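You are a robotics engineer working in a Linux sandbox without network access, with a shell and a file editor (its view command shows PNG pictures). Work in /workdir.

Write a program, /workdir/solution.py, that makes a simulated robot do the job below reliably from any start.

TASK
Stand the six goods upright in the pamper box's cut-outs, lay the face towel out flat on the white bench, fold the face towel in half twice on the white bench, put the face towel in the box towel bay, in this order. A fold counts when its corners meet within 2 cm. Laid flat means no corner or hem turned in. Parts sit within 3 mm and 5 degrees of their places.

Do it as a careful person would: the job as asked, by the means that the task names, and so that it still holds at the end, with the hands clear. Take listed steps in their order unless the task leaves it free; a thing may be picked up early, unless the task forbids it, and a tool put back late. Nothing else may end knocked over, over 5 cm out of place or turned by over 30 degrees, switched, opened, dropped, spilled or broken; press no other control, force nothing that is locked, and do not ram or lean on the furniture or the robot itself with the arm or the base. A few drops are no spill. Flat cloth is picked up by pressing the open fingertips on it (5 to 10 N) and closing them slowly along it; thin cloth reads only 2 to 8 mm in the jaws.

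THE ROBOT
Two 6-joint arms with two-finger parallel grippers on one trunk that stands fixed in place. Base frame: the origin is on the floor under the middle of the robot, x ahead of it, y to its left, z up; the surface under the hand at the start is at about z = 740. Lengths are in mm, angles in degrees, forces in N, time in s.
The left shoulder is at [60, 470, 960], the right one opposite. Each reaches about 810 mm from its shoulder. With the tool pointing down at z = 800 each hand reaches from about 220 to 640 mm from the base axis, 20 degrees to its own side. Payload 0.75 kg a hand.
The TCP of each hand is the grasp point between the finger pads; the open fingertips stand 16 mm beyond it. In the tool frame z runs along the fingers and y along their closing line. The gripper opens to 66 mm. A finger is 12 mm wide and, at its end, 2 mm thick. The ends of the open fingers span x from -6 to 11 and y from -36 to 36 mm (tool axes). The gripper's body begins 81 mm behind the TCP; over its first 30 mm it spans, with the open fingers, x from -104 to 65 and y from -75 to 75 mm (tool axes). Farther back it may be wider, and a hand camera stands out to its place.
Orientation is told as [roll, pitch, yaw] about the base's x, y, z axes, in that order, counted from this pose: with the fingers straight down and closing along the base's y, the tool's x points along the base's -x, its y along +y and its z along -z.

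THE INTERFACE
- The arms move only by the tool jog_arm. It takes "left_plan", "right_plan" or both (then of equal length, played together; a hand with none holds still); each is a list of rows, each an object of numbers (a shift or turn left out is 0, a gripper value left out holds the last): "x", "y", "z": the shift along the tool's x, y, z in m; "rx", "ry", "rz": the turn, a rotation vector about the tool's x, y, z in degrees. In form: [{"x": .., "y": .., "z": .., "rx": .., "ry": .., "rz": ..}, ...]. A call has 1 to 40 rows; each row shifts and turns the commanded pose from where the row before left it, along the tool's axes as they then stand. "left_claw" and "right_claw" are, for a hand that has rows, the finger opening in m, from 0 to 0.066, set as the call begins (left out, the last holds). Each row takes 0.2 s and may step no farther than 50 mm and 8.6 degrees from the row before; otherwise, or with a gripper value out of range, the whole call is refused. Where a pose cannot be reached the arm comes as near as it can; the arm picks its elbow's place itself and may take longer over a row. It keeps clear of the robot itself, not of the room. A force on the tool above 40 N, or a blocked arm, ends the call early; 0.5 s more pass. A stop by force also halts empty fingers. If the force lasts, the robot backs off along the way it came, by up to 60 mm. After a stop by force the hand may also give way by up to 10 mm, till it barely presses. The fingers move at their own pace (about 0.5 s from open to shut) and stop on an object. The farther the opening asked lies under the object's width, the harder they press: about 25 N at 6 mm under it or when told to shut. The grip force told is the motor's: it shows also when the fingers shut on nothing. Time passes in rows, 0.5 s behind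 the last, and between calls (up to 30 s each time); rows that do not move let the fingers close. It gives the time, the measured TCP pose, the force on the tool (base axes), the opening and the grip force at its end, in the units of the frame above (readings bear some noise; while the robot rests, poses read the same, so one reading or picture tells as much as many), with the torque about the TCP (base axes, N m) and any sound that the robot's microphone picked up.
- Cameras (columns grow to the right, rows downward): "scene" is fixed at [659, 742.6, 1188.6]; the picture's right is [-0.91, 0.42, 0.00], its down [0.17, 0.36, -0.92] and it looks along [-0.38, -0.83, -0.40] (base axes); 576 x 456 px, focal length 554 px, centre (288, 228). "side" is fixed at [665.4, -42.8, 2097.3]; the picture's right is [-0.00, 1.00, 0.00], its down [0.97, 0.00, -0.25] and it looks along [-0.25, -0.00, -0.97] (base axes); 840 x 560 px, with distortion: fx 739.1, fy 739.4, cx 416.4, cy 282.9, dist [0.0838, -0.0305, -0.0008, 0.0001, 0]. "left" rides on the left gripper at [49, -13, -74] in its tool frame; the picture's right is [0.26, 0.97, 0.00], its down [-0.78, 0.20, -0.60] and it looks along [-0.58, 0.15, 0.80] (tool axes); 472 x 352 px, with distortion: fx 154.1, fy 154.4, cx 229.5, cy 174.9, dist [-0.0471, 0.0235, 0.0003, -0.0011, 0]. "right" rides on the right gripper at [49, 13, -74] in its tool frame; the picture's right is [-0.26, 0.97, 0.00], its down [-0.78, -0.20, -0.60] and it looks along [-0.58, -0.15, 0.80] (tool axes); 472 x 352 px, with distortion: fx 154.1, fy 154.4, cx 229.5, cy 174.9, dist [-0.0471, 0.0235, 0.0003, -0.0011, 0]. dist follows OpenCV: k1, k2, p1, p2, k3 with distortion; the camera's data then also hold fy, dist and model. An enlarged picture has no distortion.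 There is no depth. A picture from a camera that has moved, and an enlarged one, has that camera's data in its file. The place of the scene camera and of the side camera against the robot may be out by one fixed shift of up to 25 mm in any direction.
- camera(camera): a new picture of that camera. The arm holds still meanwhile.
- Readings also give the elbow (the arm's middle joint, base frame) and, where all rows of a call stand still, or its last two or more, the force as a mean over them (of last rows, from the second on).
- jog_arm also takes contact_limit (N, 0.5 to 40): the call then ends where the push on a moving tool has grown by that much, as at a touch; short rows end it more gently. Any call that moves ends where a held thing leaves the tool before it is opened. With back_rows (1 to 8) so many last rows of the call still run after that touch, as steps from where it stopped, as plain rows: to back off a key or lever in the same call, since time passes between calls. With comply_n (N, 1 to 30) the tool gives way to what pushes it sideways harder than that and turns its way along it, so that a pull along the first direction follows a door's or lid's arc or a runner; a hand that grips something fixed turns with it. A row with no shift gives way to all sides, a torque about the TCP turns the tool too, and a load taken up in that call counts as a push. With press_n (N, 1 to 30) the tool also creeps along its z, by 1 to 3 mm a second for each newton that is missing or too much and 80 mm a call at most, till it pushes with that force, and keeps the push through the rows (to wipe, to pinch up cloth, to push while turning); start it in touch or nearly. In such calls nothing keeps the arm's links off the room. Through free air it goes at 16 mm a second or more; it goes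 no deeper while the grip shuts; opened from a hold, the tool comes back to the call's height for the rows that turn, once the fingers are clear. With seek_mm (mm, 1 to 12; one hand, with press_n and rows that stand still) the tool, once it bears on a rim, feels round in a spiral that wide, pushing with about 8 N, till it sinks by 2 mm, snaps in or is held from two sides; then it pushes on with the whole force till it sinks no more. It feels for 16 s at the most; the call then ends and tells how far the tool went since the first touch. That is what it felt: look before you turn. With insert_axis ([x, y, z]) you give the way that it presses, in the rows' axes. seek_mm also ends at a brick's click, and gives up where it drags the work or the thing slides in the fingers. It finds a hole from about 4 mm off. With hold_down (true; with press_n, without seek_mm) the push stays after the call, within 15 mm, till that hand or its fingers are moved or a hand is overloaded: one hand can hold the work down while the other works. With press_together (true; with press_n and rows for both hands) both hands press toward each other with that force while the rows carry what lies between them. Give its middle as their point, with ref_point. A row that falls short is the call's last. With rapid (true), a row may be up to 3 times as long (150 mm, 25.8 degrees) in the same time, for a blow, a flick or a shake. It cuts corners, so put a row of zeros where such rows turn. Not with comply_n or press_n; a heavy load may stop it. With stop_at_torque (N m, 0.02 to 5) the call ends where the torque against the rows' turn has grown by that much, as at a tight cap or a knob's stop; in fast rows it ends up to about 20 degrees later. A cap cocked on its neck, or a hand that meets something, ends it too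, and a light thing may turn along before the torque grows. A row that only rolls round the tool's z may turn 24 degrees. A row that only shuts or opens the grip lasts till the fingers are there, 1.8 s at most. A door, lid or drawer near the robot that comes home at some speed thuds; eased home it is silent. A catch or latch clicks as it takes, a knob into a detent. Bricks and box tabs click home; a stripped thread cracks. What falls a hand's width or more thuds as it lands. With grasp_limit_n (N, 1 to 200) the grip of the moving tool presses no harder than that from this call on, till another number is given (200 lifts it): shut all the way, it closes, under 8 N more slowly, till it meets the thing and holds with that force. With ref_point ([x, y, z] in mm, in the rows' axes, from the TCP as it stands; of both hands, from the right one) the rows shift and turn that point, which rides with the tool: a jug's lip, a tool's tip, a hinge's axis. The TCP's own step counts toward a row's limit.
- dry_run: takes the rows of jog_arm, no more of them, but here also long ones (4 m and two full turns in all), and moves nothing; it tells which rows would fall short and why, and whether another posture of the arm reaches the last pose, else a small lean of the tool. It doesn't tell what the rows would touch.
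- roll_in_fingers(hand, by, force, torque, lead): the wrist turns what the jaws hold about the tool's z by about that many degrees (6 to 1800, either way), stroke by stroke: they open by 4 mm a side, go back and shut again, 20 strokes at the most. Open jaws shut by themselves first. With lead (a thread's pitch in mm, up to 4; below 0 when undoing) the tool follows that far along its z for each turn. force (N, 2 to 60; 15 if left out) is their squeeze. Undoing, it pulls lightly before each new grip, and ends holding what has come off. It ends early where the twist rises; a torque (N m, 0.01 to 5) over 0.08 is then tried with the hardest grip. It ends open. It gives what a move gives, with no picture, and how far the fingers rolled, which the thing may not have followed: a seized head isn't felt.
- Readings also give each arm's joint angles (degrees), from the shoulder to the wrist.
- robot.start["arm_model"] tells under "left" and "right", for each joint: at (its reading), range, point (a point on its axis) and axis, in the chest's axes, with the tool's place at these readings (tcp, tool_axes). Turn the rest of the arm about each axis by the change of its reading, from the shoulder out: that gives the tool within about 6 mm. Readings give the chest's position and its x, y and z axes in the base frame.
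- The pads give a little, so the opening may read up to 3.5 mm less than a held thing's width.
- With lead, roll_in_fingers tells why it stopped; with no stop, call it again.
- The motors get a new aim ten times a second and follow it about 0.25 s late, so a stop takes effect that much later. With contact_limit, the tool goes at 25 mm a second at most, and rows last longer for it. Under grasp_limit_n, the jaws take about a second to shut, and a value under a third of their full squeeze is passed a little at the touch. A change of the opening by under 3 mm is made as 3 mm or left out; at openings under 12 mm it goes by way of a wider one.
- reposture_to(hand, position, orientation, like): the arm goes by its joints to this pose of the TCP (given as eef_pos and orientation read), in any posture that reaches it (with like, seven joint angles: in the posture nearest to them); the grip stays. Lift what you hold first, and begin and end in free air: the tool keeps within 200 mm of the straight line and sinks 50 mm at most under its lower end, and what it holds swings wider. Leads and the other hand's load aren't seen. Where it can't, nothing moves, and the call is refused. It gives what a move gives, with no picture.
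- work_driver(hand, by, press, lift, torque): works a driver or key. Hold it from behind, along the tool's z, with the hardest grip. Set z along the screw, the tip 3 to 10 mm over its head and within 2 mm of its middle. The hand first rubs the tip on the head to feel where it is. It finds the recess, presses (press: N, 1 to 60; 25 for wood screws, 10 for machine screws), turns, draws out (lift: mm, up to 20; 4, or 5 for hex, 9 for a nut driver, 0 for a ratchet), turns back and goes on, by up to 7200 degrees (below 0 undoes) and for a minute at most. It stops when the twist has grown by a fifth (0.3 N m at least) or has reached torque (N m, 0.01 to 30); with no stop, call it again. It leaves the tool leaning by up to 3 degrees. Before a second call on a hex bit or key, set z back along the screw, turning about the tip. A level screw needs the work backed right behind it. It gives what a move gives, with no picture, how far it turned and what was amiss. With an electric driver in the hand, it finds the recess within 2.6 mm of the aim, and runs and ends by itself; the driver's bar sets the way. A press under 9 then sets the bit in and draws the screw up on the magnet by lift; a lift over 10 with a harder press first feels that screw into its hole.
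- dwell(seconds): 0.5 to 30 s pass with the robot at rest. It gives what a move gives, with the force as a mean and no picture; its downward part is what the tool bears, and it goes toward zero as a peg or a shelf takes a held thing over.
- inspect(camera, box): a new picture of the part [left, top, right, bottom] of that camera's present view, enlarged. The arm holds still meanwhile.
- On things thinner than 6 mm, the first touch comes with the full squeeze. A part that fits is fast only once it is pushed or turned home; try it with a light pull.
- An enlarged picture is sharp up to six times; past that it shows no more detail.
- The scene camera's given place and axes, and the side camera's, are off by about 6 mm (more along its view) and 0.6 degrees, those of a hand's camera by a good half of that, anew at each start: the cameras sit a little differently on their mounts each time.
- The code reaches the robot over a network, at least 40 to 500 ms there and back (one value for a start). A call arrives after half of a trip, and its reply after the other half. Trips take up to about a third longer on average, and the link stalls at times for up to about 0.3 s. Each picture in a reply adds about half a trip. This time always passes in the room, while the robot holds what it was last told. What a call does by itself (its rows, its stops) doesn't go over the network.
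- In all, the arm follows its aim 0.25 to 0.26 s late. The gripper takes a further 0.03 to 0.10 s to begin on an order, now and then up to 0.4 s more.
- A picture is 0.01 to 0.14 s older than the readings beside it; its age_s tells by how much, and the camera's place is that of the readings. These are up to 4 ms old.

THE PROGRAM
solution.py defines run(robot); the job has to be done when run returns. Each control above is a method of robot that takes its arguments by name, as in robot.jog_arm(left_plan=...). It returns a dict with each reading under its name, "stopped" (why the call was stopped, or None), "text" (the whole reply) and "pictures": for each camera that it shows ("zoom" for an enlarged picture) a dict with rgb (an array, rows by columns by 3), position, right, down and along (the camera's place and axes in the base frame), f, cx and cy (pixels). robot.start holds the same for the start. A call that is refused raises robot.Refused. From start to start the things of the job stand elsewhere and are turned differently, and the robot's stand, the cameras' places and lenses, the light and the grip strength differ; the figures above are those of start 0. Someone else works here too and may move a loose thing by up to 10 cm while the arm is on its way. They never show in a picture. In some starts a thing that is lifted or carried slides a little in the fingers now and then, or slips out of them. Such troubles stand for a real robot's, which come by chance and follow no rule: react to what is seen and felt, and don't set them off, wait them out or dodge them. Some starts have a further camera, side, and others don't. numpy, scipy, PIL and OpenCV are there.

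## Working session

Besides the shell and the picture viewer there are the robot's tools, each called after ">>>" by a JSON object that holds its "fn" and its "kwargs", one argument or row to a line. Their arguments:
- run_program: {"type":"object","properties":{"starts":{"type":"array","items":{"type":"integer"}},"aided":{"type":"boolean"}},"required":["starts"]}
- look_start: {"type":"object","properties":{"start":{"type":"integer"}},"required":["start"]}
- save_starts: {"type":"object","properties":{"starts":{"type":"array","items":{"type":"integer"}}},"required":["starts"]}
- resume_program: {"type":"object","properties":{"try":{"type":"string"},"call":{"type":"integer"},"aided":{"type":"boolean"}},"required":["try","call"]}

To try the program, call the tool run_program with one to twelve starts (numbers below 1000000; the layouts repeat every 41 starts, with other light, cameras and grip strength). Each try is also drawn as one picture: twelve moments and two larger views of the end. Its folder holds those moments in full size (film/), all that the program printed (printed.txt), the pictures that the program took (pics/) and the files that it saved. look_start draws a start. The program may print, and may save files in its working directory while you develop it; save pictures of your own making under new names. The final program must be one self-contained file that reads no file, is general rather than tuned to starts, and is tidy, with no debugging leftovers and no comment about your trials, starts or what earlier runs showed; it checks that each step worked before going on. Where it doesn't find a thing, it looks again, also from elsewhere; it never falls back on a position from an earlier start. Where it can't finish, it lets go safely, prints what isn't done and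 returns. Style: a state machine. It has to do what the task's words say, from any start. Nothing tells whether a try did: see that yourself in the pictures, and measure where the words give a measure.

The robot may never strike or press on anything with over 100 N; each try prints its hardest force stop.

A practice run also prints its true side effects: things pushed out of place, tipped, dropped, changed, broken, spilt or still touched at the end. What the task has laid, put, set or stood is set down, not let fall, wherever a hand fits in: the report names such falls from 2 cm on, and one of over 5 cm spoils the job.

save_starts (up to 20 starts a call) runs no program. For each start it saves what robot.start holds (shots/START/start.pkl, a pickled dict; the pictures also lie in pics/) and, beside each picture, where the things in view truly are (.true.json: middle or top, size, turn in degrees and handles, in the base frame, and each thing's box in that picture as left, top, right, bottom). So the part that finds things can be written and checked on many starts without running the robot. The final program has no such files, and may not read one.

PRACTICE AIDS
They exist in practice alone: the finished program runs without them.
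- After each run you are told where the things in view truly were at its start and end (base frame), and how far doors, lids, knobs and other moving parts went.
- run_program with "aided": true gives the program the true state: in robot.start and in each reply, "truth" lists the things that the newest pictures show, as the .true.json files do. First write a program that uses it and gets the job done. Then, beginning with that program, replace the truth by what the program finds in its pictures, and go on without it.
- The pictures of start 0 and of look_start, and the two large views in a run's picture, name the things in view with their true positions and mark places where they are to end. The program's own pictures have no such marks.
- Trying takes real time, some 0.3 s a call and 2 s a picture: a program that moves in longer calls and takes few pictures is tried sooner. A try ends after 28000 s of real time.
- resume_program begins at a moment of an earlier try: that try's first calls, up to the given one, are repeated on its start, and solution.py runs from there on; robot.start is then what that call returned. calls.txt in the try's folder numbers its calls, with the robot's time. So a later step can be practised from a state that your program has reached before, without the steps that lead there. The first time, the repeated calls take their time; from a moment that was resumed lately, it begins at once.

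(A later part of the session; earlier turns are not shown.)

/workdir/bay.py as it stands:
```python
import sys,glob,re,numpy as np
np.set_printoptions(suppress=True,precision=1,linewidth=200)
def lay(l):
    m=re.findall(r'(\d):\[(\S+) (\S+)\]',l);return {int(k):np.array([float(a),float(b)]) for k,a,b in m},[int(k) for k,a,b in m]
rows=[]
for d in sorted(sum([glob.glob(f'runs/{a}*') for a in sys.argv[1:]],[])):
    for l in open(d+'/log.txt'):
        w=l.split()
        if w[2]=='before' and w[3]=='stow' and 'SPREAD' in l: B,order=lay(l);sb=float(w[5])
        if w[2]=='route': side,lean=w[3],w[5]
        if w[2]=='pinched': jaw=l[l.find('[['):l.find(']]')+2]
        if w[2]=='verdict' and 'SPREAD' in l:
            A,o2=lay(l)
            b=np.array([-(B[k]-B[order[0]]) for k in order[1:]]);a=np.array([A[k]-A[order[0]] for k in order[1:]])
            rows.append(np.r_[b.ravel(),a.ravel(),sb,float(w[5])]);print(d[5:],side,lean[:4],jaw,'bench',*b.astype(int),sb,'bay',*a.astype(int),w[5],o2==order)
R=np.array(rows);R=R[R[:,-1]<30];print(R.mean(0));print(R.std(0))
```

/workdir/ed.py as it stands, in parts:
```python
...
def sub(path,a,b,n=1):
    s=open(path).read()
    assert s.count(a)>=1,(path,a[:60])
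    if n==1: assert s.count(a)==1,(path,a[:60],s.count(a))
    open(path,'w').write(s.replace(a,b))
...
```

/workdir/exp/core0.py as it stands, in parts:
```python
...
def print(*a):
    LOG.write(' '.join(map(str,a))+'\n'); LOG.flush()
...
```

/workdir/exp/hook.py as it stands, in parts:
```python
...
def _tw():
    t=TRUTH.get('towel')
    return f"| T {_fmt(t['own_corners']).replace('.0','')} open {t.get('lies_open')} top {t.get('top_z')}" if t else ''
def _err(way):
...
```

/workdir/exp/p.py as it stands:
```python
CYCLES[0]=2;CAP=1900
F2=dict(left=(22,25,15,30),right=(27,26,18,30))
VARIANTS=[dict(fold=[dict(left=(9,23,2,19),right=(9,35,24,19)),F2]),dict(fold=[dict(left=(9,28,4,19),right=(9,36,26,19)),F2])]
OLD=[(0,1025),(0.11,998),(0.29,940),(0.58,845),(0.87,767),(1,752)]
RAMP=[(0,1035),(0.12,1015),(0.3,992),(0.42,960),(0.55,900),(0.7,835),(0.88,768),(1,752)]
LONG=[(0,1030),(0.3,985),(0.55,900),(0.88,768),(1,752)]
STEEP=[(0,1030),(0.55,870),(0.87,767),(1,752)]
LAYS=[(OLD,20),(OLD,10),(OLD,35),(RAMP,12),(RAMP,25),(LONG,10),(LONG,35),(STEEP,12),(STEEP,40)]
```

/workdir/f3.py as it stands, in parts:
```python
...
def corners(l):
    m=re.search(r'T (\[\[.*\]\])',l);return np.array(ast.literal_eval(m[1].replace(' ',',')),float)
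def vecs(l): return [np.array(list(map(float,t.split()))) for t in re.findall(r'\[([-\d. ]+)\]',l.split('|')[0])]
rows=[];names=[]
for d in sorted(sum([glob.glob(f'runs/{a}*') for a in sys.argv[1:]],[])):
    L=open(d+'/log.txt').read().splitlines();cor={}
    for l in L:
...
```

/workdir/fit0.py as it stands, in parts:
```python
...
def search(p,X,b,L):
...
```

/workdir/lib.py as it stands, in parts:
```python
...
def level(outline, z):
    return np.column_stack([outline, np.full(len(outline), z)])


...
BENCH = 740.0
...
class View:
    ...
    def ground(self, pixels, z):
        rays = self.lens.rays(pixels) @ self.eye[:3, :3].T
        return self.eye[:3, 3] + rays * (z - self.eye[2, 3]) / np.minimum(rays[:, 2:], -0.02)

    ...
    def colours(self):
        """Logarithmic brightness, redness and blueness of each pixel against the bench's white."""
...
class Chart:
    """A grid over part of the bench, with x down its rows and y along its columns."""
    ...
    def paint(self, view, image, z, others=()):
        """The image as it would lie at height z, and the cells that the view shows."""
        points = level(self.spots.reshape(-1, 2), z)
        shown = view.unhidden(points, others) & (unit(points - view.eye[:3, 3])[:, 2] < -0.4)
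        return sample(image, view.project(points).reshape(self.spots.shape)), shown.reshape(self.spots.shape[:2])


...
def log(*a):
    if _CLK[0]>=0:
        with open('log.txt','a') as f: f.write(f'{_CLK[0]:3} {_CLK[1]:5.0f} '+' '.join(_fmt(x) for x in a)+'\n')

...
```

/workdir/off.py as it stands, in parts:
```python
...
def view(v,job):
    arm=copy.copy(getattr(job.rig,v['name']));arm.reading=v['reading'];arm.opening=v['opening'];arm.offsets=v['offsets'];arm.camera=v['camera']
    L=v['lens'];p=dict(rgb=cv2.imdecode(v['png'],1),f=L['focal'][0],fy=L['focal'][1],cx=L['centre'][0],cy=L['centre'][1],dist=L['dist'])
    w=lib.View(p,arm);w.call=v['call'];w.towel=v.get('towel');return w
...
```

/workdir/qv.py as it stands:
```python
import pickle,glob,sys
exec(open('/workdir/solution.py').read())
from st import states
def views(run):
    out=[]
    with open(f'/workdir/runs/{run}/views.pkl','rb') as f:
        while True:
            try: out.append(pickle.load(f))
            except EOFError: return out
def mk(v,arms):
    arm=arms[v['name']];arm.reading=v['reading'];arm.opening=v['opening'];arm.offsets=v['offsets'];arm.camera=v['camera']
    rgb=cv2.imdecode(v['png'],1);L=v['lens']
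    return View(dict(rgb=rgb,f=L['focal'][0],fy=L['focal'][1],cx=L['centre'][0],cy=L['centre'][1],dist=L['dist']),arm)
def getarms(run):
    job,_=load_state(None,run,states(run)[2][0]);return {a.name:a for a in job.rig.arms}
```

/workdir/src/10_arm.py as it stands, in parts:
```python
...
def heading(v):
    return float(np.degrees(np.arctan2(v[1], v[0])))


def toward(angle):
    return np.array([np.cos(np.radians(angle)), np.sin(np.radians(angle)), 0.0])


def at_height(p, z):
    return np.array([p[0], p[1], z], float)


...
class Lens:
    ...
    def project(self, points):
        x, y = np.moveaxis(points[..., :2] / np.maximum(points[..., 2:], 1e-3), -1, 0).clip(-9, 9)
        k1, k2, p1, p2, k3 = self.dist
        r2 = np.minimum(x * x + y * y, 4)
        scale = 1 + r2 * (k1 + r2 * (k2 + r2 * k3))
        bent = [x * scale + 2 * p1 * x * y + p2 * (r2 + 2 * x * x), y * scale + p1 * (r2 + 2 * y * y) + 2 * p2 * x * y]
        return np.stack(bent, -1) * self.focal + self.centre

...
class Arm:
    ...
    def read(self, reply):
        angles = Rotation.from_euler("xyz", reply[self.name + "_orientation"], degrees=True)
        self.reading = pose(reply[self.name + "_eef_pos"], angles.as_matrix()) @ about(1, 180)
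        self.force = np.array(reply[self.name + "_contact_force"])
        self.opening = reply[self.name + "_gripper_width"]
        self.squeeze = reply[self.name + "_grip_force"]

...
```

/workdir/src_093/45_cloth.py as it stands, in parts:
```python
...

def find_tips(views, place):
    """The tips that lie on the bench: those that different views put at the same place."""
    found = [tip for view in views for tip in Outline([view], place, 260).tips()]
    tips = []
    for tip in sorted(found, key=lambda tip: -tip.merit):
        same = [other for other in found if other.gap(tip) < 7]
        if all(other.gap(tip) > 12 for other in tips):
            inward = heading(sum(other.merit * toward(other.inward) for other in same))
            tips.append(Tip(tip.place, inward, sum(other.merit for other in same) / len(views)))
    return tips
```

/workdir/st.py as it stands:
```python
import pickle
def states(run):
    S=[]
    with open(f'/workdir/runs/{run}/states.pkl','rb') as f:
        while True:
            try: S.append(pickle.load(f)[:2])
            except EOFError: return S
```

View /workdir/dbg/a.png

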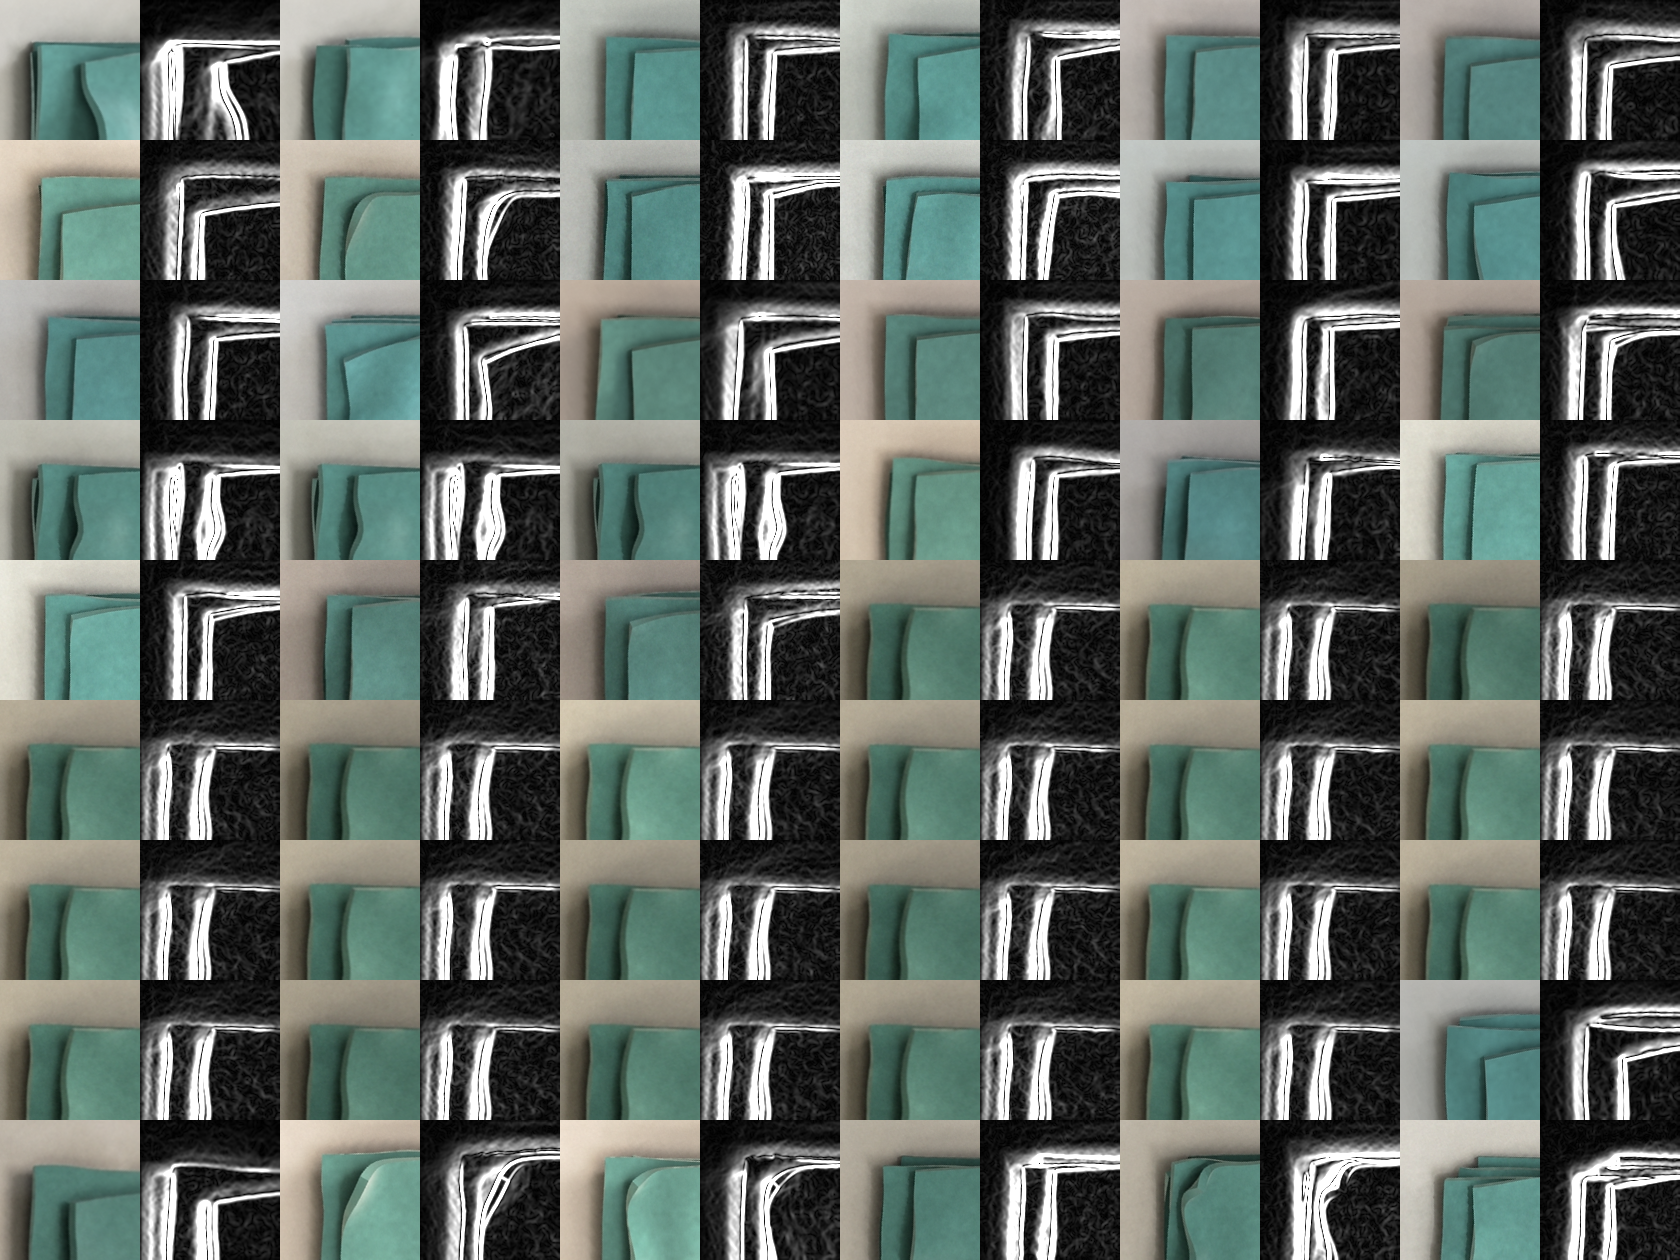

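```bash
cd /workdir && cat > /tmp/d3.py <<'E'
import pickle,numpy as np,cv2
np.set_printoptions(suppress=True,precision=1,linewidth=200)
S=pickle.load(open('dbg/quart2.pkl','rb'))
seen=set();T=[]
for s in S:
    key=(s['run'],tuple((s['c'][:,2]/3).round()),round(np.linalg.norm((s['c'][:,None]-s['c'])[...,:2],axis=2).max()/3))
    if s['run']=='093_start58' and any(k[0]==s['run'] for k in seen): continue
    if key not in seen: seen.add(key);T.append(s)
g=np.arange(-20,50,0.5);G=np.stack(np.meshgrid(g,g,indexing='ij'),-1)
def measure(s,thr=0.05,op=5,grow=7):
    b=cv2.GaussianBlur(s['col'][...,0],(0,0),1.0);slope=np.hypot(*np.gradient(b))*2
    cloth=s['teal']>0
    sm=cv2.morphologyEx(np.uint8((slope<thr)&cloth),cv2.MORPH_OPEN,np.ones((op,op)))
    n,lab=cv2.connectedComponents(sm,connectivity=4)
    k=np.bincount(lab[-30:,-30:].ravel(),minlength=2)[1:].argmax()+1
    top=cv2.dilate(np.uint8(lab==k),np.ones((grow,grow)))>0
    n,lab=cv2.connectedComponents(np.uint8(cloth));cloth=lab==np.bincount(lab[-30:,-30:].ravel())[1:].argmax()+1
    def tip(m,a,z):
        P=G[m];p=P[(P@[np.cos(np.radians(a)),np.sin(np.radians(a))]).argmin()]
        e=s['eye'];return e[:2]+(p-e[:2])*(e[2]-z)/e[2]
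    return np.array([tip(top,45,3),tip(cloth,25,-14),tip(cloth,65,-4)]),top
for thr,op,grow in ((0.05,5,7),(0.04,5,7),(0.065,5,7),(0.05,7,7),(0.05,9,7),(0.065,9,7),(0.05,7,5)):
    R=[]
    for s in T:
        P,top=measure(s,thr,op,grow);est=np.linalg.norm(P[:,None]-P,axis=2).max();tr=np.linalg.norm((s['c'][:,None]-s['c'])[...,:2],axis=2).max();R.append((est,tr))
    R=np.array(R);e=R[:,0]-R[:,1];print(thr,op,grow,len(R),'bias',np.median(e).round(1),'mad',(np.median(abs(e-np.median(e)))*1.48).round(1),'sd',e.std().round(1))
ims=[]
for s in T:
    P,top=measure(s,.05,7,7);est=np.linalg.norm(P[:,None]-P,axis=2).max();tr=np.linalg.norm((s['c'][:,None]-s['c'])[...,:2],axis=2).max()
    s['r']=(est,tr)
    im=cv2.resize(s['rgb'][:,:,::-1],None,fx=1.5,fy=1.5).copy()
    for p in P: cv2.circle(im,tuple(((p[::-1]+20)*3).astype(int)),2,(0,0,255),-1)
    off=P[0]-s['c'][3,:2]
    for i,p in enumerate(s['c'][:,:2]+off): cv2.putText(im,str(i),tuple(((p[::-1]+20)*3+[-3,3]).astype(int)),0,.35,(255,0,0),1)
    cv2.putText(im,f'{est:.1f} / {tr:.1f}',(60,200),0,.5,(255,255,255),1);ims.append((abs(est-tr),im))
print(np.array(sorted(s['r'] for s in T)).T)
ims=[i for _,i in sorted(ims,key=lambda t:-t[0])][:21]
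cv2.imwrite('dbg/a.png',np.vstack([np.hstack(ims[i:i+7]) for i in range(0,21,7)]))
E
python3 - < /tmp/d3.py
```

```text
0.05 5 7 51 bias 0.2 mad 1.4 sd 2.3
0.04 5 7 51 bias 0.3 mad 1.3 sd 2.4
0.065 5 7 51 bias 0.3 mad 1.3 sd 2.2
0.05 7 7 51 bias 0.3 mad 1.3 sd 2.3
0.05 9 7 51 bias 0.3 mad 1.3 sd 2.3
0.065 9 7 51 bias 0.3 mad 1.3 sd 2.2
0.05 7 5 51 bias 0.8 mad 1.4 sd 2.3
[[11.6 13.5 14.  14.5 14.6 14.8 15.1 15.5 16.  16.5 16.5 16.8 16.9 17.2 17.6 17.7 17.7 17.8 17.9 17.9 17.9 17.9 18.1 18.2 18.3 18.4 18.6 18.9 19.  19.  19.1 19.1 19.3 19.4 19.4 19.4 19.6 19.7 20.1
  20.5 20.9 21.3 22.  23.8 24.2 24.3 24.9 25.5 25.7 26.4 31. ]
 [12.2 13.  15.1 21.9 16.1 15.8 15.2 20.8 16.3 16.2 17.  18.6 13.3 17.2 17.1 17.  16.6 17.9 18.  17.7 16.8 18.4 17.7 17.  18.4 19.4 18.4 19.2 17.2 19.1 20.  20.  20.1 17.7 15.6 19.2 19.1 19.1 19.2
  17.2 21.8 17.2 19.2 19.9 23.  24.  22.8 25.1 22.4 24.7 22.6]]
```

View /workdir/dbg/a.png

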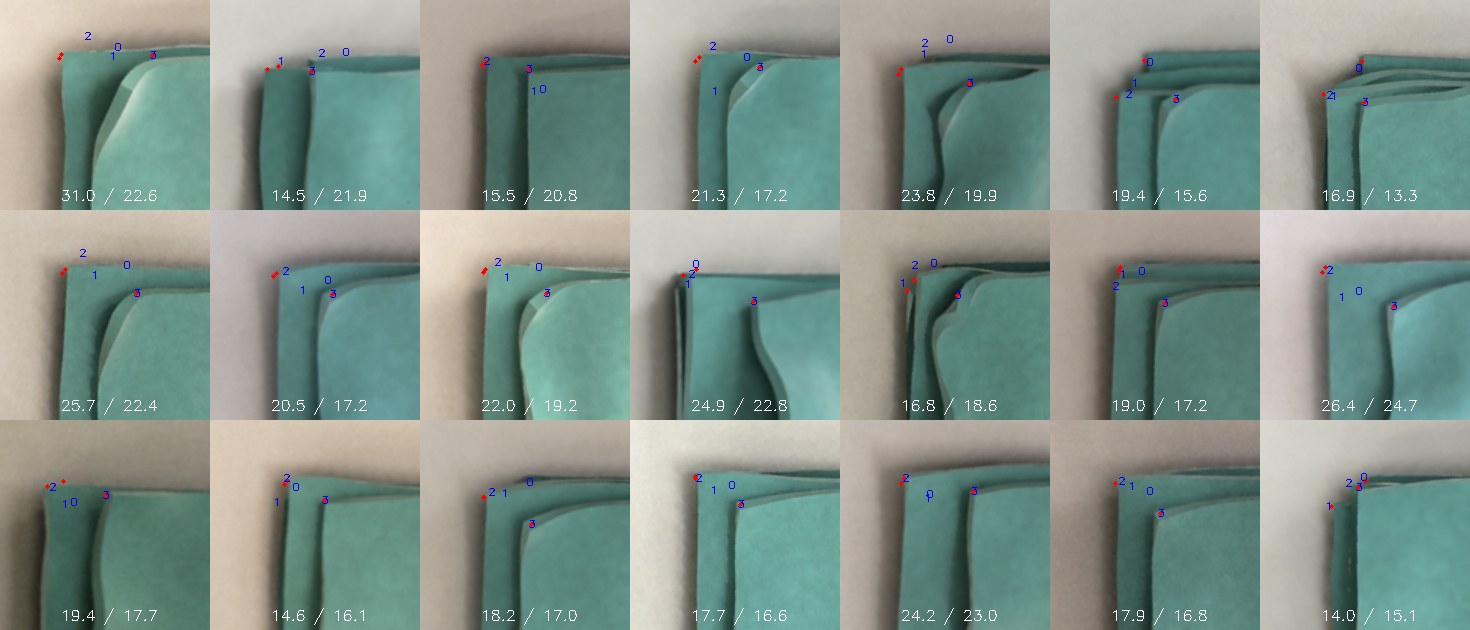

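```bash
cd /workdir && cat src/00_head.py && cat > /tmp/e2.py <<'E'
from ed import *
sub('src/45_cloth.py','def find_tips(views, place):','''def corner_gap(view, corner, inward, darkest=-9.0):
    """How far apart the layers' tips lie at the folded towel's open corner: that of the top layer and the outermost ones."""
    chart, z = Chart(corner[:2] - 60, corner[:2] + 60, 0.5), corner[2] + 22
    bright, teal = (chart.paint(view, image, z)[0] for image in (view.colours[..., 0], view.teal))
    well_inside = np.linalg.norm(chart.spots - (corner + 55 * toward(inward))[:2], axis=2) < 15
    disc = cv2.getStructuringElement(cv2.MORPH_ELLIPSE, (9, 9))

    def joined(cells):
        labels = cv2.connectedComponents(cv2.morphologyEx(np.uint8(cells), cv2.MORPH_OPEN, disc[1:-1, 1:-1]), connectivity=4)[1]
        return labels == np.bincount(labels[well_inside]).argmax()

    cloth = joined((teal > 0) & (bright > darkest))
    smooth = joined(cloth & (np.hypot(*np.gradient(cv2.GaussianBlur(bright, (0, 0), 1.0))) < 0.03))
    tips = []
    for cells, aside, height in ((cv2.dilate(np.uint8(smooth), disc) > 0, 0, 25), (cloth, -20, 8), (cloth, 20, 18)):
        spots = level(chart.spots[cells], z)
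        tips.append(view.ground(view.project(spots[np.argmin(spots @ toward(inward + aside))]), corner[2] + height)[0, :2])
    return max(np.linalg.norm(a - b) for a, b in combinations(tips, 2))


def find_tips(views, place):''')
E
python3 - < /tmp/e2.py; ./build.sh exp/p.py; cat > /tmp/d4.py <<'E'
exec(open('qv.py').read())
import re
np.set_printoptions(suppress=True,precision=1,linewidth=230)
data=pickle.load(open('dbg/quart.pkl','rb'));arms={};R=[]
sp=lambda C:np.linalg.norm((C[:,None]-C)[...,:2],axis=2).max()
for run,v,found,inward in data:
    if run=='093_start58' and run in arms: continue
    if run not in arms: arms[run]=getarms(run)
    R.append((corner_gap(mk(v,arms[run]),found,inward),sp(np.array(v['towel']['own_corners']))))
R=np.array(sorted(R));e=R[:,0]-R[:,1];print(R.T,np.median(e),np.median(abs(e-np.median(e)))*1.48)
ims=[];R=[]
for d in sorted(glob.glob('runs/09[234]*')):
    run=d[5:];L=open(d+'/log.txt').read().splitlines()
    cs=[int(l.split()[0]) for l in L if l.split()[2]=='bay']
    if not cs: continue
    V=views(run);A=getarms(run)
    for c in cs:
        vs=[v for v in V if v['call']<=c][-3:];C=np.array(vs[0]['towel']['own_corners'],float)
        if sp(C)>40: continue
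        mid=np.array(vs[0]['towel']['middle'],float);inward=heading(mid-C.mean(0));corner=at_height(C.mean(0),BENCH+4)
        ws=[]
        for v in vs:
            w=mk(v,A);ws.append((np.linalg.norm((w.eye[:3,3]-corner-20*toward(inward))[:2]),w))
        off,w=min(ws,key=first)
        g=[corner_gap(w,corner,inward,dk) for dk in (-1.05,-1.3,-9)];R.append((*g,sp(C),off))
        im=Chart(corner[:2]-50,corner[:2]+50,.5).paint(w,w.rgb,BENCH+26)[0][:,:,::-1].copy();cv2.putText(im,f'{g[0]:.0f} {g[1]:.0f} {g[2]:.0f} / {sp(C):.1f} {off:.0f}',(5,190),0,.5,(0,0,255),1);ims.append(im)
print(np.array(R).T)
cv2.imwrite('dbg/a.png',np.vstack([np.hstack(ims[i:i+8]) for i in range(0,32,8)]))
E
python3 - < /tmp/d4.py
```

```text
from contextlib import suppress
from functools import cached_property, lru_cache
from itertools import combinations, product

import cv2
import numpy as np
from scipy.ndimage import gaussian_filter1d, maximum_filter1d, minimum_filter1d
from scipy.optimize import least_squares
from scipy.spatial import ConvexHull
from scipy.spatial.transform import Rotation
[[11.9 13.1 14.1 14.4 14.6 14.9 15.  15.8 16.4 16.5 16.6 16.8 16.8 17.  17.1 17.1 17.5 17.6 17.7 17.7 17.7 17.9 18.2 18.2 18.2 18.3 18.3 18.4 18.5 18.5 18.7 18.9 19.  19.  19.2 19.3 19.3 19.4 19.4 19.4 19.6 19.6 19.8 20.6 20.8
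  21.8 23.1 24.5 24.9 25.1 26.  26.  26.8]
 [12.2 13.  15.2 21.9 16.1 20.8 15.8 16.3 17.  18.  17.2 18.6 17.1 15.1 16.6 17.  17.9 17.2 16.2 16.8 17.  13.3 15.6 18.4 17.7 19.4 19.2 18.4 18.4 18.4 17.2 18.4 17.2 17.7 19.1 17.7 20.1 19.2 19.2 20.  20.  19.1 19.1 19.2 21.8
  19.9 22.4 24.  23.  22.8 24.7 25.1 22.6]] 0.1429467465791312 1.1484823670551145Traceback (most recent call last):
  File "<stdin>", line 20, in <module>
KeyError: 'middle'
```

View /workdir/dbg/a.png

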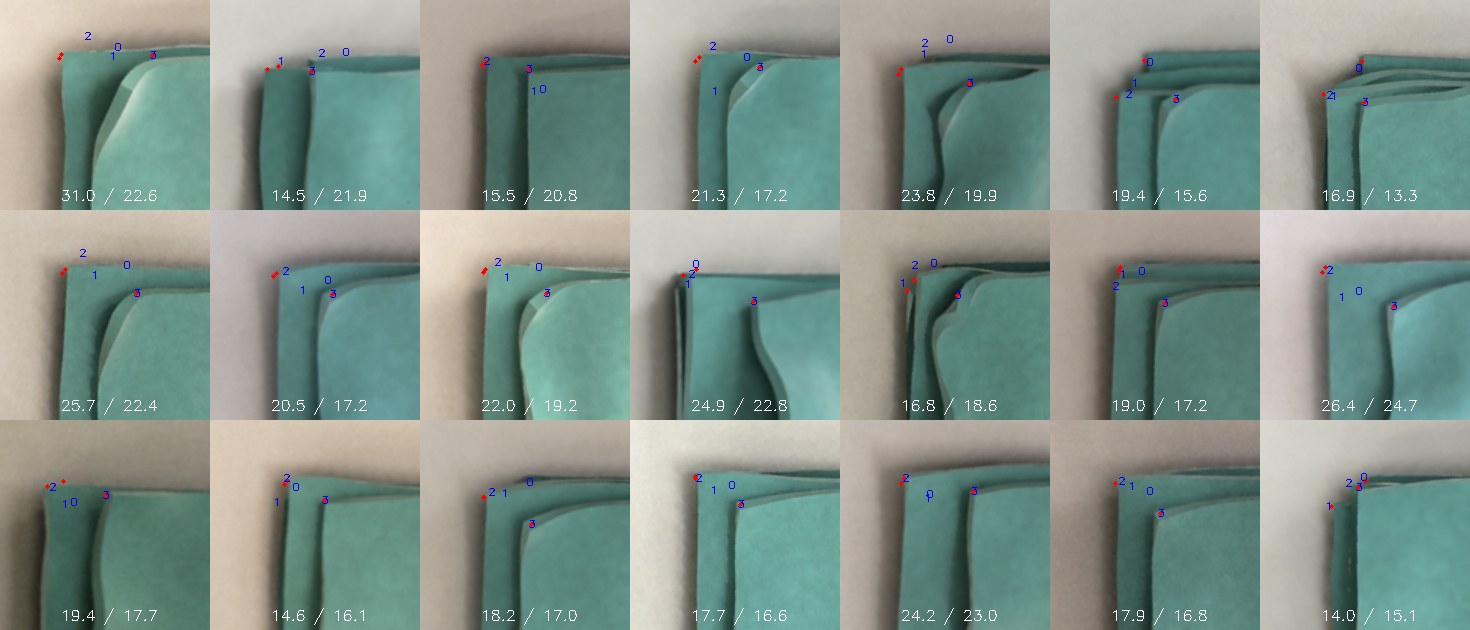

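```bash
cd /workdir && python3 -c "
exec(open('qv.py').read());print(views('094_start62')[-1]['towel'])"; sed -i "s/mid=np.array(vs\[0\]\['towel'\]\['middle'\],float)/t=vs[0]['towel'];mid=np.array(t.get('middle_mm') or t.get('position') or [v for k,v in t.items() if isinstance(v,list) and len(v)==3][0],float)/" /tmp/d4.py; python3 - < /tmp/d4.py | tail -6
```

```text
{'name': 'face towel', 'centre': [564.0, 1.0, 758.0], 'corners': [[651.0, -51.0, 764.0], [614.0, 86.0, 763.0], [479.0, 62.0, 763.0], [505.0, -81.0, 758.0]], 'top_z': 776.0, 'own_corners': [[643.0, -49.0, 747.0], [641.0, -54.0, 774.0], [651.0, -51.0, 764.0], [654.0, -41.0, 758.0]], 'lies_open': 0.26}
  19.9 22.4 24.  23.  22.8 24.7 25.1 22.6]] 0.1429467465791312 1.1484823670551145
[[ 15.2  11.9  17.1  18.8  11.5  97.5  14.9  17.8  13.6  16.4  13.5  17.6  14.5  12.5  12.1   0.6  14.1  15.7  14.5  17.3  11.2  11.1  17.2  12.2  16.5  14.1  15.9  10.8  22.1  16.9   9.7  10.   18.1  12.1  15.6  14.5  16.4]
 [ 15.6  12.   17.5  19.9  11.5  97.1  14.6  18.8  13.7  16.9  13.7  18.2  14.8  12.7  12.6  15.5  14.2  16.   16.1  17.3  11.2  11.1  18.3  12.8  16.7  14.3  17.4  10.8  22.6  16.4  10.8   9.8  18.3  13.7  15.9  15.   16.3]
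 [ 17.4  12.4  18.1  21.8  11.5  97.1  15.2  19.3  13.7  16.9  14.5  19.9  21.8  28.6  42.8  15.5  14.7  16.8  19.7  17.3  11.2  11.1  17.9  12.8  41.7  59.8  17.7  10.8  23.   18.5  12.7  11.2  18.3  13.7  15.9  16.7  17.2]
 [ 17.   13.5  16.5  17.8  14.6  17.1  14.3  18.1  13.   14.   18.4  15.   17.   21.5  20.1  20.5  16.   18.   16.   16.3  16.5  18.   20.   19.1  17.5  16.5  14.9  17.9  21.6  18.   17.8  17.3  15.3  13.4  14.   19.7  14.9]
 [ 68.5  27.9  32.6 120.7  89.6  62.5  42.5  35.   47.9 111.6  28.5  53.3  67.2  82.6  67.9  25.1  28.1  49.3  48.6  87.3  84.8  83.3  76.6  77.8  72.9  77.4  49.2  75.6  30.2  37.1 115.2  39.8  47.1  50.9  31.2  50.3  36.2]]
```

View /workdir/dbg/a.png

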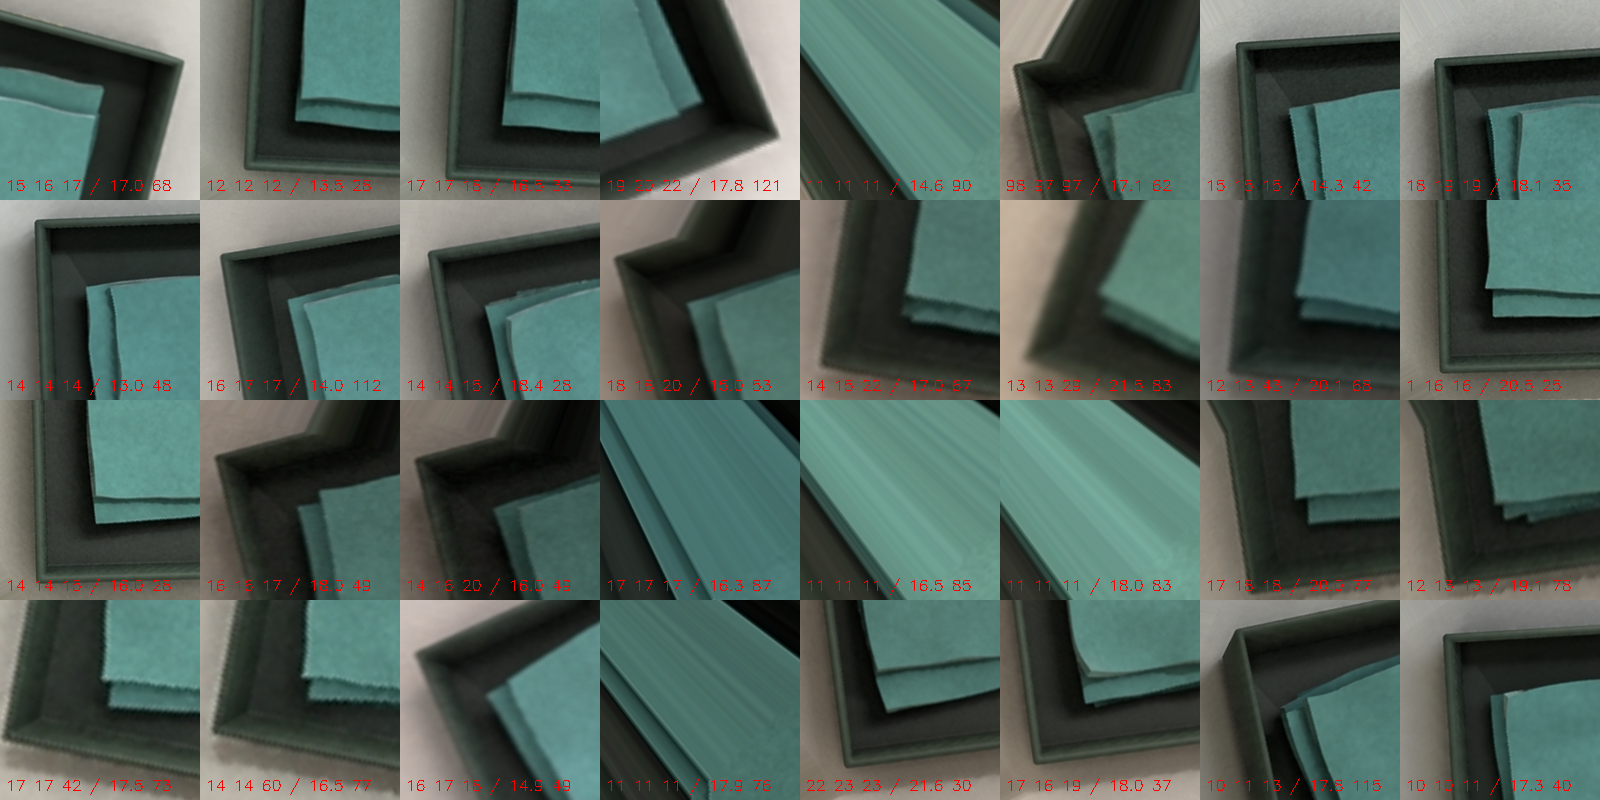

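```bash
cd /workdir && cat > /tmp/s1.py <<'E'
import sys,io,contextlib,numpy as np,itertools
def get(*a):
    sys.argv=['',*a];g={}
    with contextlib.redirect_stdout(io.StringIO()): exec(open('bay.py').read(),g)
    return g['R'][:,:12]
G={k:get(k) for k in('089','092','093','094') if k!='089'}
np.set_printoptions(suppress=True,precision=1,linewidth=200)
for k,v in G.items(): print(k,len(v),v.mean(0))
res=np.vstack([v-v.mean(0) for v in G.values()]);C=np.cov(res.T);rs=np.random.RandomState(0)
N=rs.multivariate_normal(np.zeros(12),C*1.05,6000)
M=G['094'].mean(0)
def diag(x,y): return np.array([x-y,x+y])/2**.5
def sp(X):
    P=np.concatenate([np.zeros((len(X),1,2)),X.reshape(-1,3,2)],1);return np.linalg.norm(P[:,:,None]-P[:,None],axis=3).max((1,2))
out=[]
for f,n,px,py in itertools.product((-8,-6,-4,-2,0,2),(-6,-4,-2,0,2),(-2,0,2,4),(-6,-4,-2,0,2)):
    rot=(f-n)*0.2
    d=np.r_[diag(rot,.8*f),diag(px-rot/2,py+.35*n),diag(px+rot/2,py-.3*n)]
    X=N+M+np.r_[d,d*np.tile([.8,1],3)];b,a=sp(X[:,:6]),sp(X[:,6:]);ok=b<19.7
    out.append((((a<20)&ok).sum()/ok.sum(),ok.mean(),a[ok].mean(),f,n,px,py))
out=np.array(out);np.set_printoptions(precision=3)
print(out[(out[:,3:]==0).all(1)]);print(out[np.argsort(-(out[:,0]+.25*out[:,1]))[:12]])
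for sx in ((0,0,0),(-2,-2,-4),(-4,-4,-8),(-3,-3,-3),(0,0,3)):
    f,n,px,py=out[np.argsort(-(out[:,0]+.25*out[:,1]))[0],3:];rot=(f-n)*0.2
    d=np.r_[diag(rot,.8*f),diag(px-rot/2,py+.35*n),diag(px+rot/2,py-.3*n)]
    X=N+M+np.r_[d,d*np.tile([.8,1],3)];X[:,6::2]+=sx;b,a=sp(X[:,:6]),sp(X[:,6:]);ok=b<19.7;print(sx,((a<20)&ok).sum()/ok.sum())
E
python3 - < /tmp/s1.py
```

```text
092 12 [  2.    6.2   6.2   4.  -11.8   0.2   7.8   8.6  11.    6.2  -0.8   0.2]
093 10 [  2.1   5.6   6.5   4.8 -10.2  -0.7   9.1   8.4  12.6   6.1   3.6  -3.7]
094 15 [  0.7   8.9   4.1   9.2 -10.2   1.5   6.1  10.4   9.6   9.1   0.9  -1. ]
[[ 0.884  0.782 16.859  0.     0.     0.     0.   ]]
[[ 0.956  0.615 15.928 -6.    -4.     0.     0.   ]
 [ 0.941  0.675 16.046 -4.    -4.     0.     0.   ]
 [ 0.95   0.637 15.902 -4.    -6.     0.     0.   ]
 [ 0.93   0.717 16.236 -2.    -4.     0.     0.   ]
 [ 0.944  0.657 16.137 -6.    -4.     0.    -2.   ]
 [ 0.931  0.704 16.278 -4.    -4.     0.    -2.   ]
 [ 0.936  0.683 16.121 -2.    -6.     0.     0.   ]
 [ 0.921  0.742 16.405 -2.    -2.     0.     0.   ]
 [ 0.95   0.628 15.881 -2.    -6.     0.     2.   ]
 [ 0.931  0.698 16.239 -4.    -2.     0.     0.   ]
 [ 0.961  0.577 15.783 -6.    -6.     0.     0.   ]
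 [ 0.938  0.671 16.062 -2.    -4.     0.     2.   ]]
(0, 0, 0) 0.9563330621101166
(-2, -2, -4) 0.9392459994575536
(-4, -4, -8) 0.875237320314619
(-3, -3, -3) 0.9734201247626797
(0, 0, 3) 0.9631136425278004
```

```bash
cd /workdir && for d in runs/09[234]*; do grep -B1 " lifted" $d/log.txt | grep -v "^--" | sed -E 's/\| T.*//; s/ [0-9]:\[[^]]*\]//g; s/ z \[.*\]//' | awk '{$1="";$2="";printf "%s", $0} /lifted/{print ""}'; done | tr -d '[]' | sort -k2 -n | awk '{printf "%s,%s>%s,%s:%s  ",$2,$3,$5,$6,($8==""||$8>40||$8~/[a-z]/)?"LOST":"ok"}' | fold -w 200; echo
```

```text
6.8,26.4>6.50,25.40:LOST  6.9,27.3>6.60,26.10:LOST  7.0,19.7>6.80,19.40:LOST  7.6,25.7>6.20,22.10:ok  7.9,28.4>7.60,27.40:ok  7.9,29.6>7.60,28.20:ok  8.0,27.2>7.30,25.40:ok  8.2,12.2>7.60,11.00:LOST  
8.2,27.1>7.80,25.70:ok  8.3,28.7>7.60,26.20:ok  8.4,26.1>7.80,24.70:ok  8.4,26.4>7.80,25.00:ok  8.4,26.5>7.90,25.70:ok  8.4,32.9>7.00,29.90:LOST  8.5,18.4>7.80,16.50:ok  8.5,25.7>7.90,23.70:ok  8.5,28
.8>7.80,26.70:ok  8.5,33.1>7.80,31.90:ok  8.6,28.9>8.10,28.80:ok  8.7,26.9>8.20,26.10:ok  8.9,21.9>8.10,20.90:ok  8.9,24.6>8.40,22.40:ok  8.9,31.2>8.20,30.50:ok  8.9,32.9>8.10,33.00:ok  9.0,21.9>8.50,
21.40:ok  9.0,8.4>8.20,6.70:LOST  9.1,23.2>8.40,22.40:ok  9.1,26.4>8.20,25.60:ok  9.2,20.8>8.40,20.10:ok  9.6,21.1>8.80,20.70:ok  9.6,21.7>8.80,20.50:ok  9.7,32.7>8.90,30.70:ok  10.1,22.4>9.50,20.90:o
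k  
```

```bash
cd /workdir && cat > f4.py <<'E'
import glob,re,ast,sys,numpy as np
np.set_printoptions(linewidth=220,suppress=True,precision=1)
def corners(l):
    m=re.search(r'T (\[\[.*\]\])',l);return np.array(ast.literal_eval(m[1].replace(' ',',')),float)
def vecs(l): return [np.array(list(map(float,t.split()))) for t in re.findall(r'\[([-\d. ]+)\]',l.split('|')[0])]
rows=[]
for d in sorted(sum([glob.glob(f'runs/{a}*') for a in sys.argv[1:]],[])):
    L=open(d+'/log.txt').read().splitlines();cor={};var=0
    for l in L:
        w=l.split()
        if w[2]=='variant' and '094' in d: var=1+int(w[3])
        if w[2]=='shape' and '| T' in l: C=corners(l);sides=vecs(l)[0]
        if w[2]=='corner': cor[(w[3],w[4])]=vecs(l)
        if w[2]=='pinched' and '|' in l: jaw=vecs(l);P=corners(l)
        if w[2]=='bite': bite=vecs(l)
        if w[2]=='peek': pj=vecs(l)[-1]
        if w[2]=='over': over=vecs(l);O=corners(l)
        if w[2]=='fold1' and 'ERR' in l:
            e=[np.array(list(map(float,t.split()))) for t in re.findall(r'\[([-\d. ]+)\]',l[l.find('ERR'):])]
            if len(e)<2 or abs(np.array(e)).max()>35: continue
            r=dict(R=e[0],L=e[1],var=[var==1,var==2],sides=sides,lean=[float(w[3])],pj=pj)
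            for a,(n,f),i in(('left','32',0),('right','01',1)):
                k=np.linalg.norm((C-cor[a,n][0])[:,:2],axis=1).argmin();k2=np.linalg.norm((C-cor[a,f][0])[:,:2],axis=1).argmin();s=a[0]
                r.update({s+'dn':cor[a,n][1][:2],s+'df':cor[a,f][1][:2],s+'bite':bite[i],s+'over':over[i],s+'jaw':jaw[i],s+'en':(cor[a,n][0]-C[k])[:2],s+'ef':(cor[a,f][0]-C[k2])[:2],s+'P':(P[k]-C[k])})
            rows.append(r)
K=list(rows[0]);R={k:np.array([r[k] for r in rows],float) for k in K};print(len(rows))
for k in K: print(k,R[k].mean(0),R[k].std(0),end=' | ')
print()
F={f'{k}{i}':R[k][:,i] for k in K for i in range(R[k].shape[1])}
def step(y,c,n=4):
    ch=['var0','var1'];Y=F[y]
    def res(s):
        X=np.c_[np.array([F[k]-F[k].mean() for k in s]).T,np.ones(len(Y))];co=np.linalg.lstsq(X,Y,rcond=None)[0];return (Y-X@co).std(),co
    out=[round(res(ch)[0],1)]
    for _ in range(n):
        ch.append(min([k for k in c if k not in ch],key=lambda k:res(ch+[k])[0]));r,co=res(ch);out.append(round(r,1))
    print('  ',y,[f'{k}:{c:.2f}' for k,c in zip(ch,co)],np.array(out))
obs=[k for k in F if k[0] not in 'RLv' and k[1:-1] not in('en','ef','P')];hid=[k for k in F if k[0] not in 'RLv']
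for y in('R0','R1','L0','L1'): step(y,obs,3);step(y,hid,3)
E
python3 - 092 093 094 < f4.py
```

```text
54
R [-0.9 12.7] [5.4 2.7] | L [-5.1  5. ] [4.  2.5] | var [0.2 0.2] [0.4 0.4] | sides [293.1 293.1 292.9 294.2] [4.6 5.  4.2 3.9] | lean [24.3] [4.1] | pj [3.2 3.4] [0.6 0.6] | ldn [0.4 0.7] [4.4 2.3] | ldf [-13.2   1.7] [5.2 4.7] | lbite [  9.2 -12.4] [1.  1.2] | lover [-23.8  -5.3  18.4] [3.2 2.2 1.2] | ljaw [ 3.6 25.1] [0.6 9.1] | len [-0.7  0.5] [4.2 2.7] | lef [-15.    1.7] [5.4 5.1] | lP [  8.  -13.    3.1] [3.  3.9 5.3] | rdn [ 0.7 -0.6] [5.  2.8] | rdf [-15.4  -1.2] [6.6 4.2] | rbite [ 8.8 12.4] [0.9 0.9] | rover [-31.3  25.8  19. ] [4.9 1.7 2. ] | rjaw [ 3.6 25.3] [0.6 8.4] | ren [-0.4  0.1] [3.8 3. ] | ref [-16.6  -0.9] [7.3 5.2] | rP [ 7.9 11.6  2.8] [2.3 2.8 4.8] | 
   R0 ['var0:-3.57', 'var1:-8.84', 'rover1:1.00', 'ldn0:-0.21', 'lover2:0.72'] [4.2 4.1 3.9 3.8]
   R0 ['var0:-4.02', 'var1:-8.63', 'lP1:0.37', 'rover1:0.95', 'lover2:0.94'] [4.2 4.  3.8 3.7]
   R1 ['var0:3.96', 'var1:4.93', 'sides1:-0.17', 'rjaw1:0.09', 'lover0:0.44'] [2.6 2.5 2.4 2.3]
   R1 ['var0:2.37', 'var1:1.26', 'lef1:0.14', 'rP0:-0.46', 'rjaw1:0.10'] [2.6 2.4 2.3 2.2]
   L0 ['var0:-0.75', 'var1:2.19', 'lover0:1.13', 'ldn0:-0.47', 'sides3:0.42'] [3.3 3.  2.8 2.6]
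   L0 ['var0:-0.61', 'var1:0.26', 'lP2:0.26', 'lover0:0.84', 'lP1:-0.22'] [3.3 3.  2.7 2.6]
   L1 ['var0:1.87', 'var1:0.35', 'sides0:-0.17', 'sides1:-0.24', 'ldf1:-0.21'] [2.4 2.3 2.2 2.1]
   L1 ['var0:1.25', 'var1:-0.21', 'lP2:0.18', 'sides0:-0.17', 'lover1:0.30'] [2.4 2.3 2.2 2.1]
```

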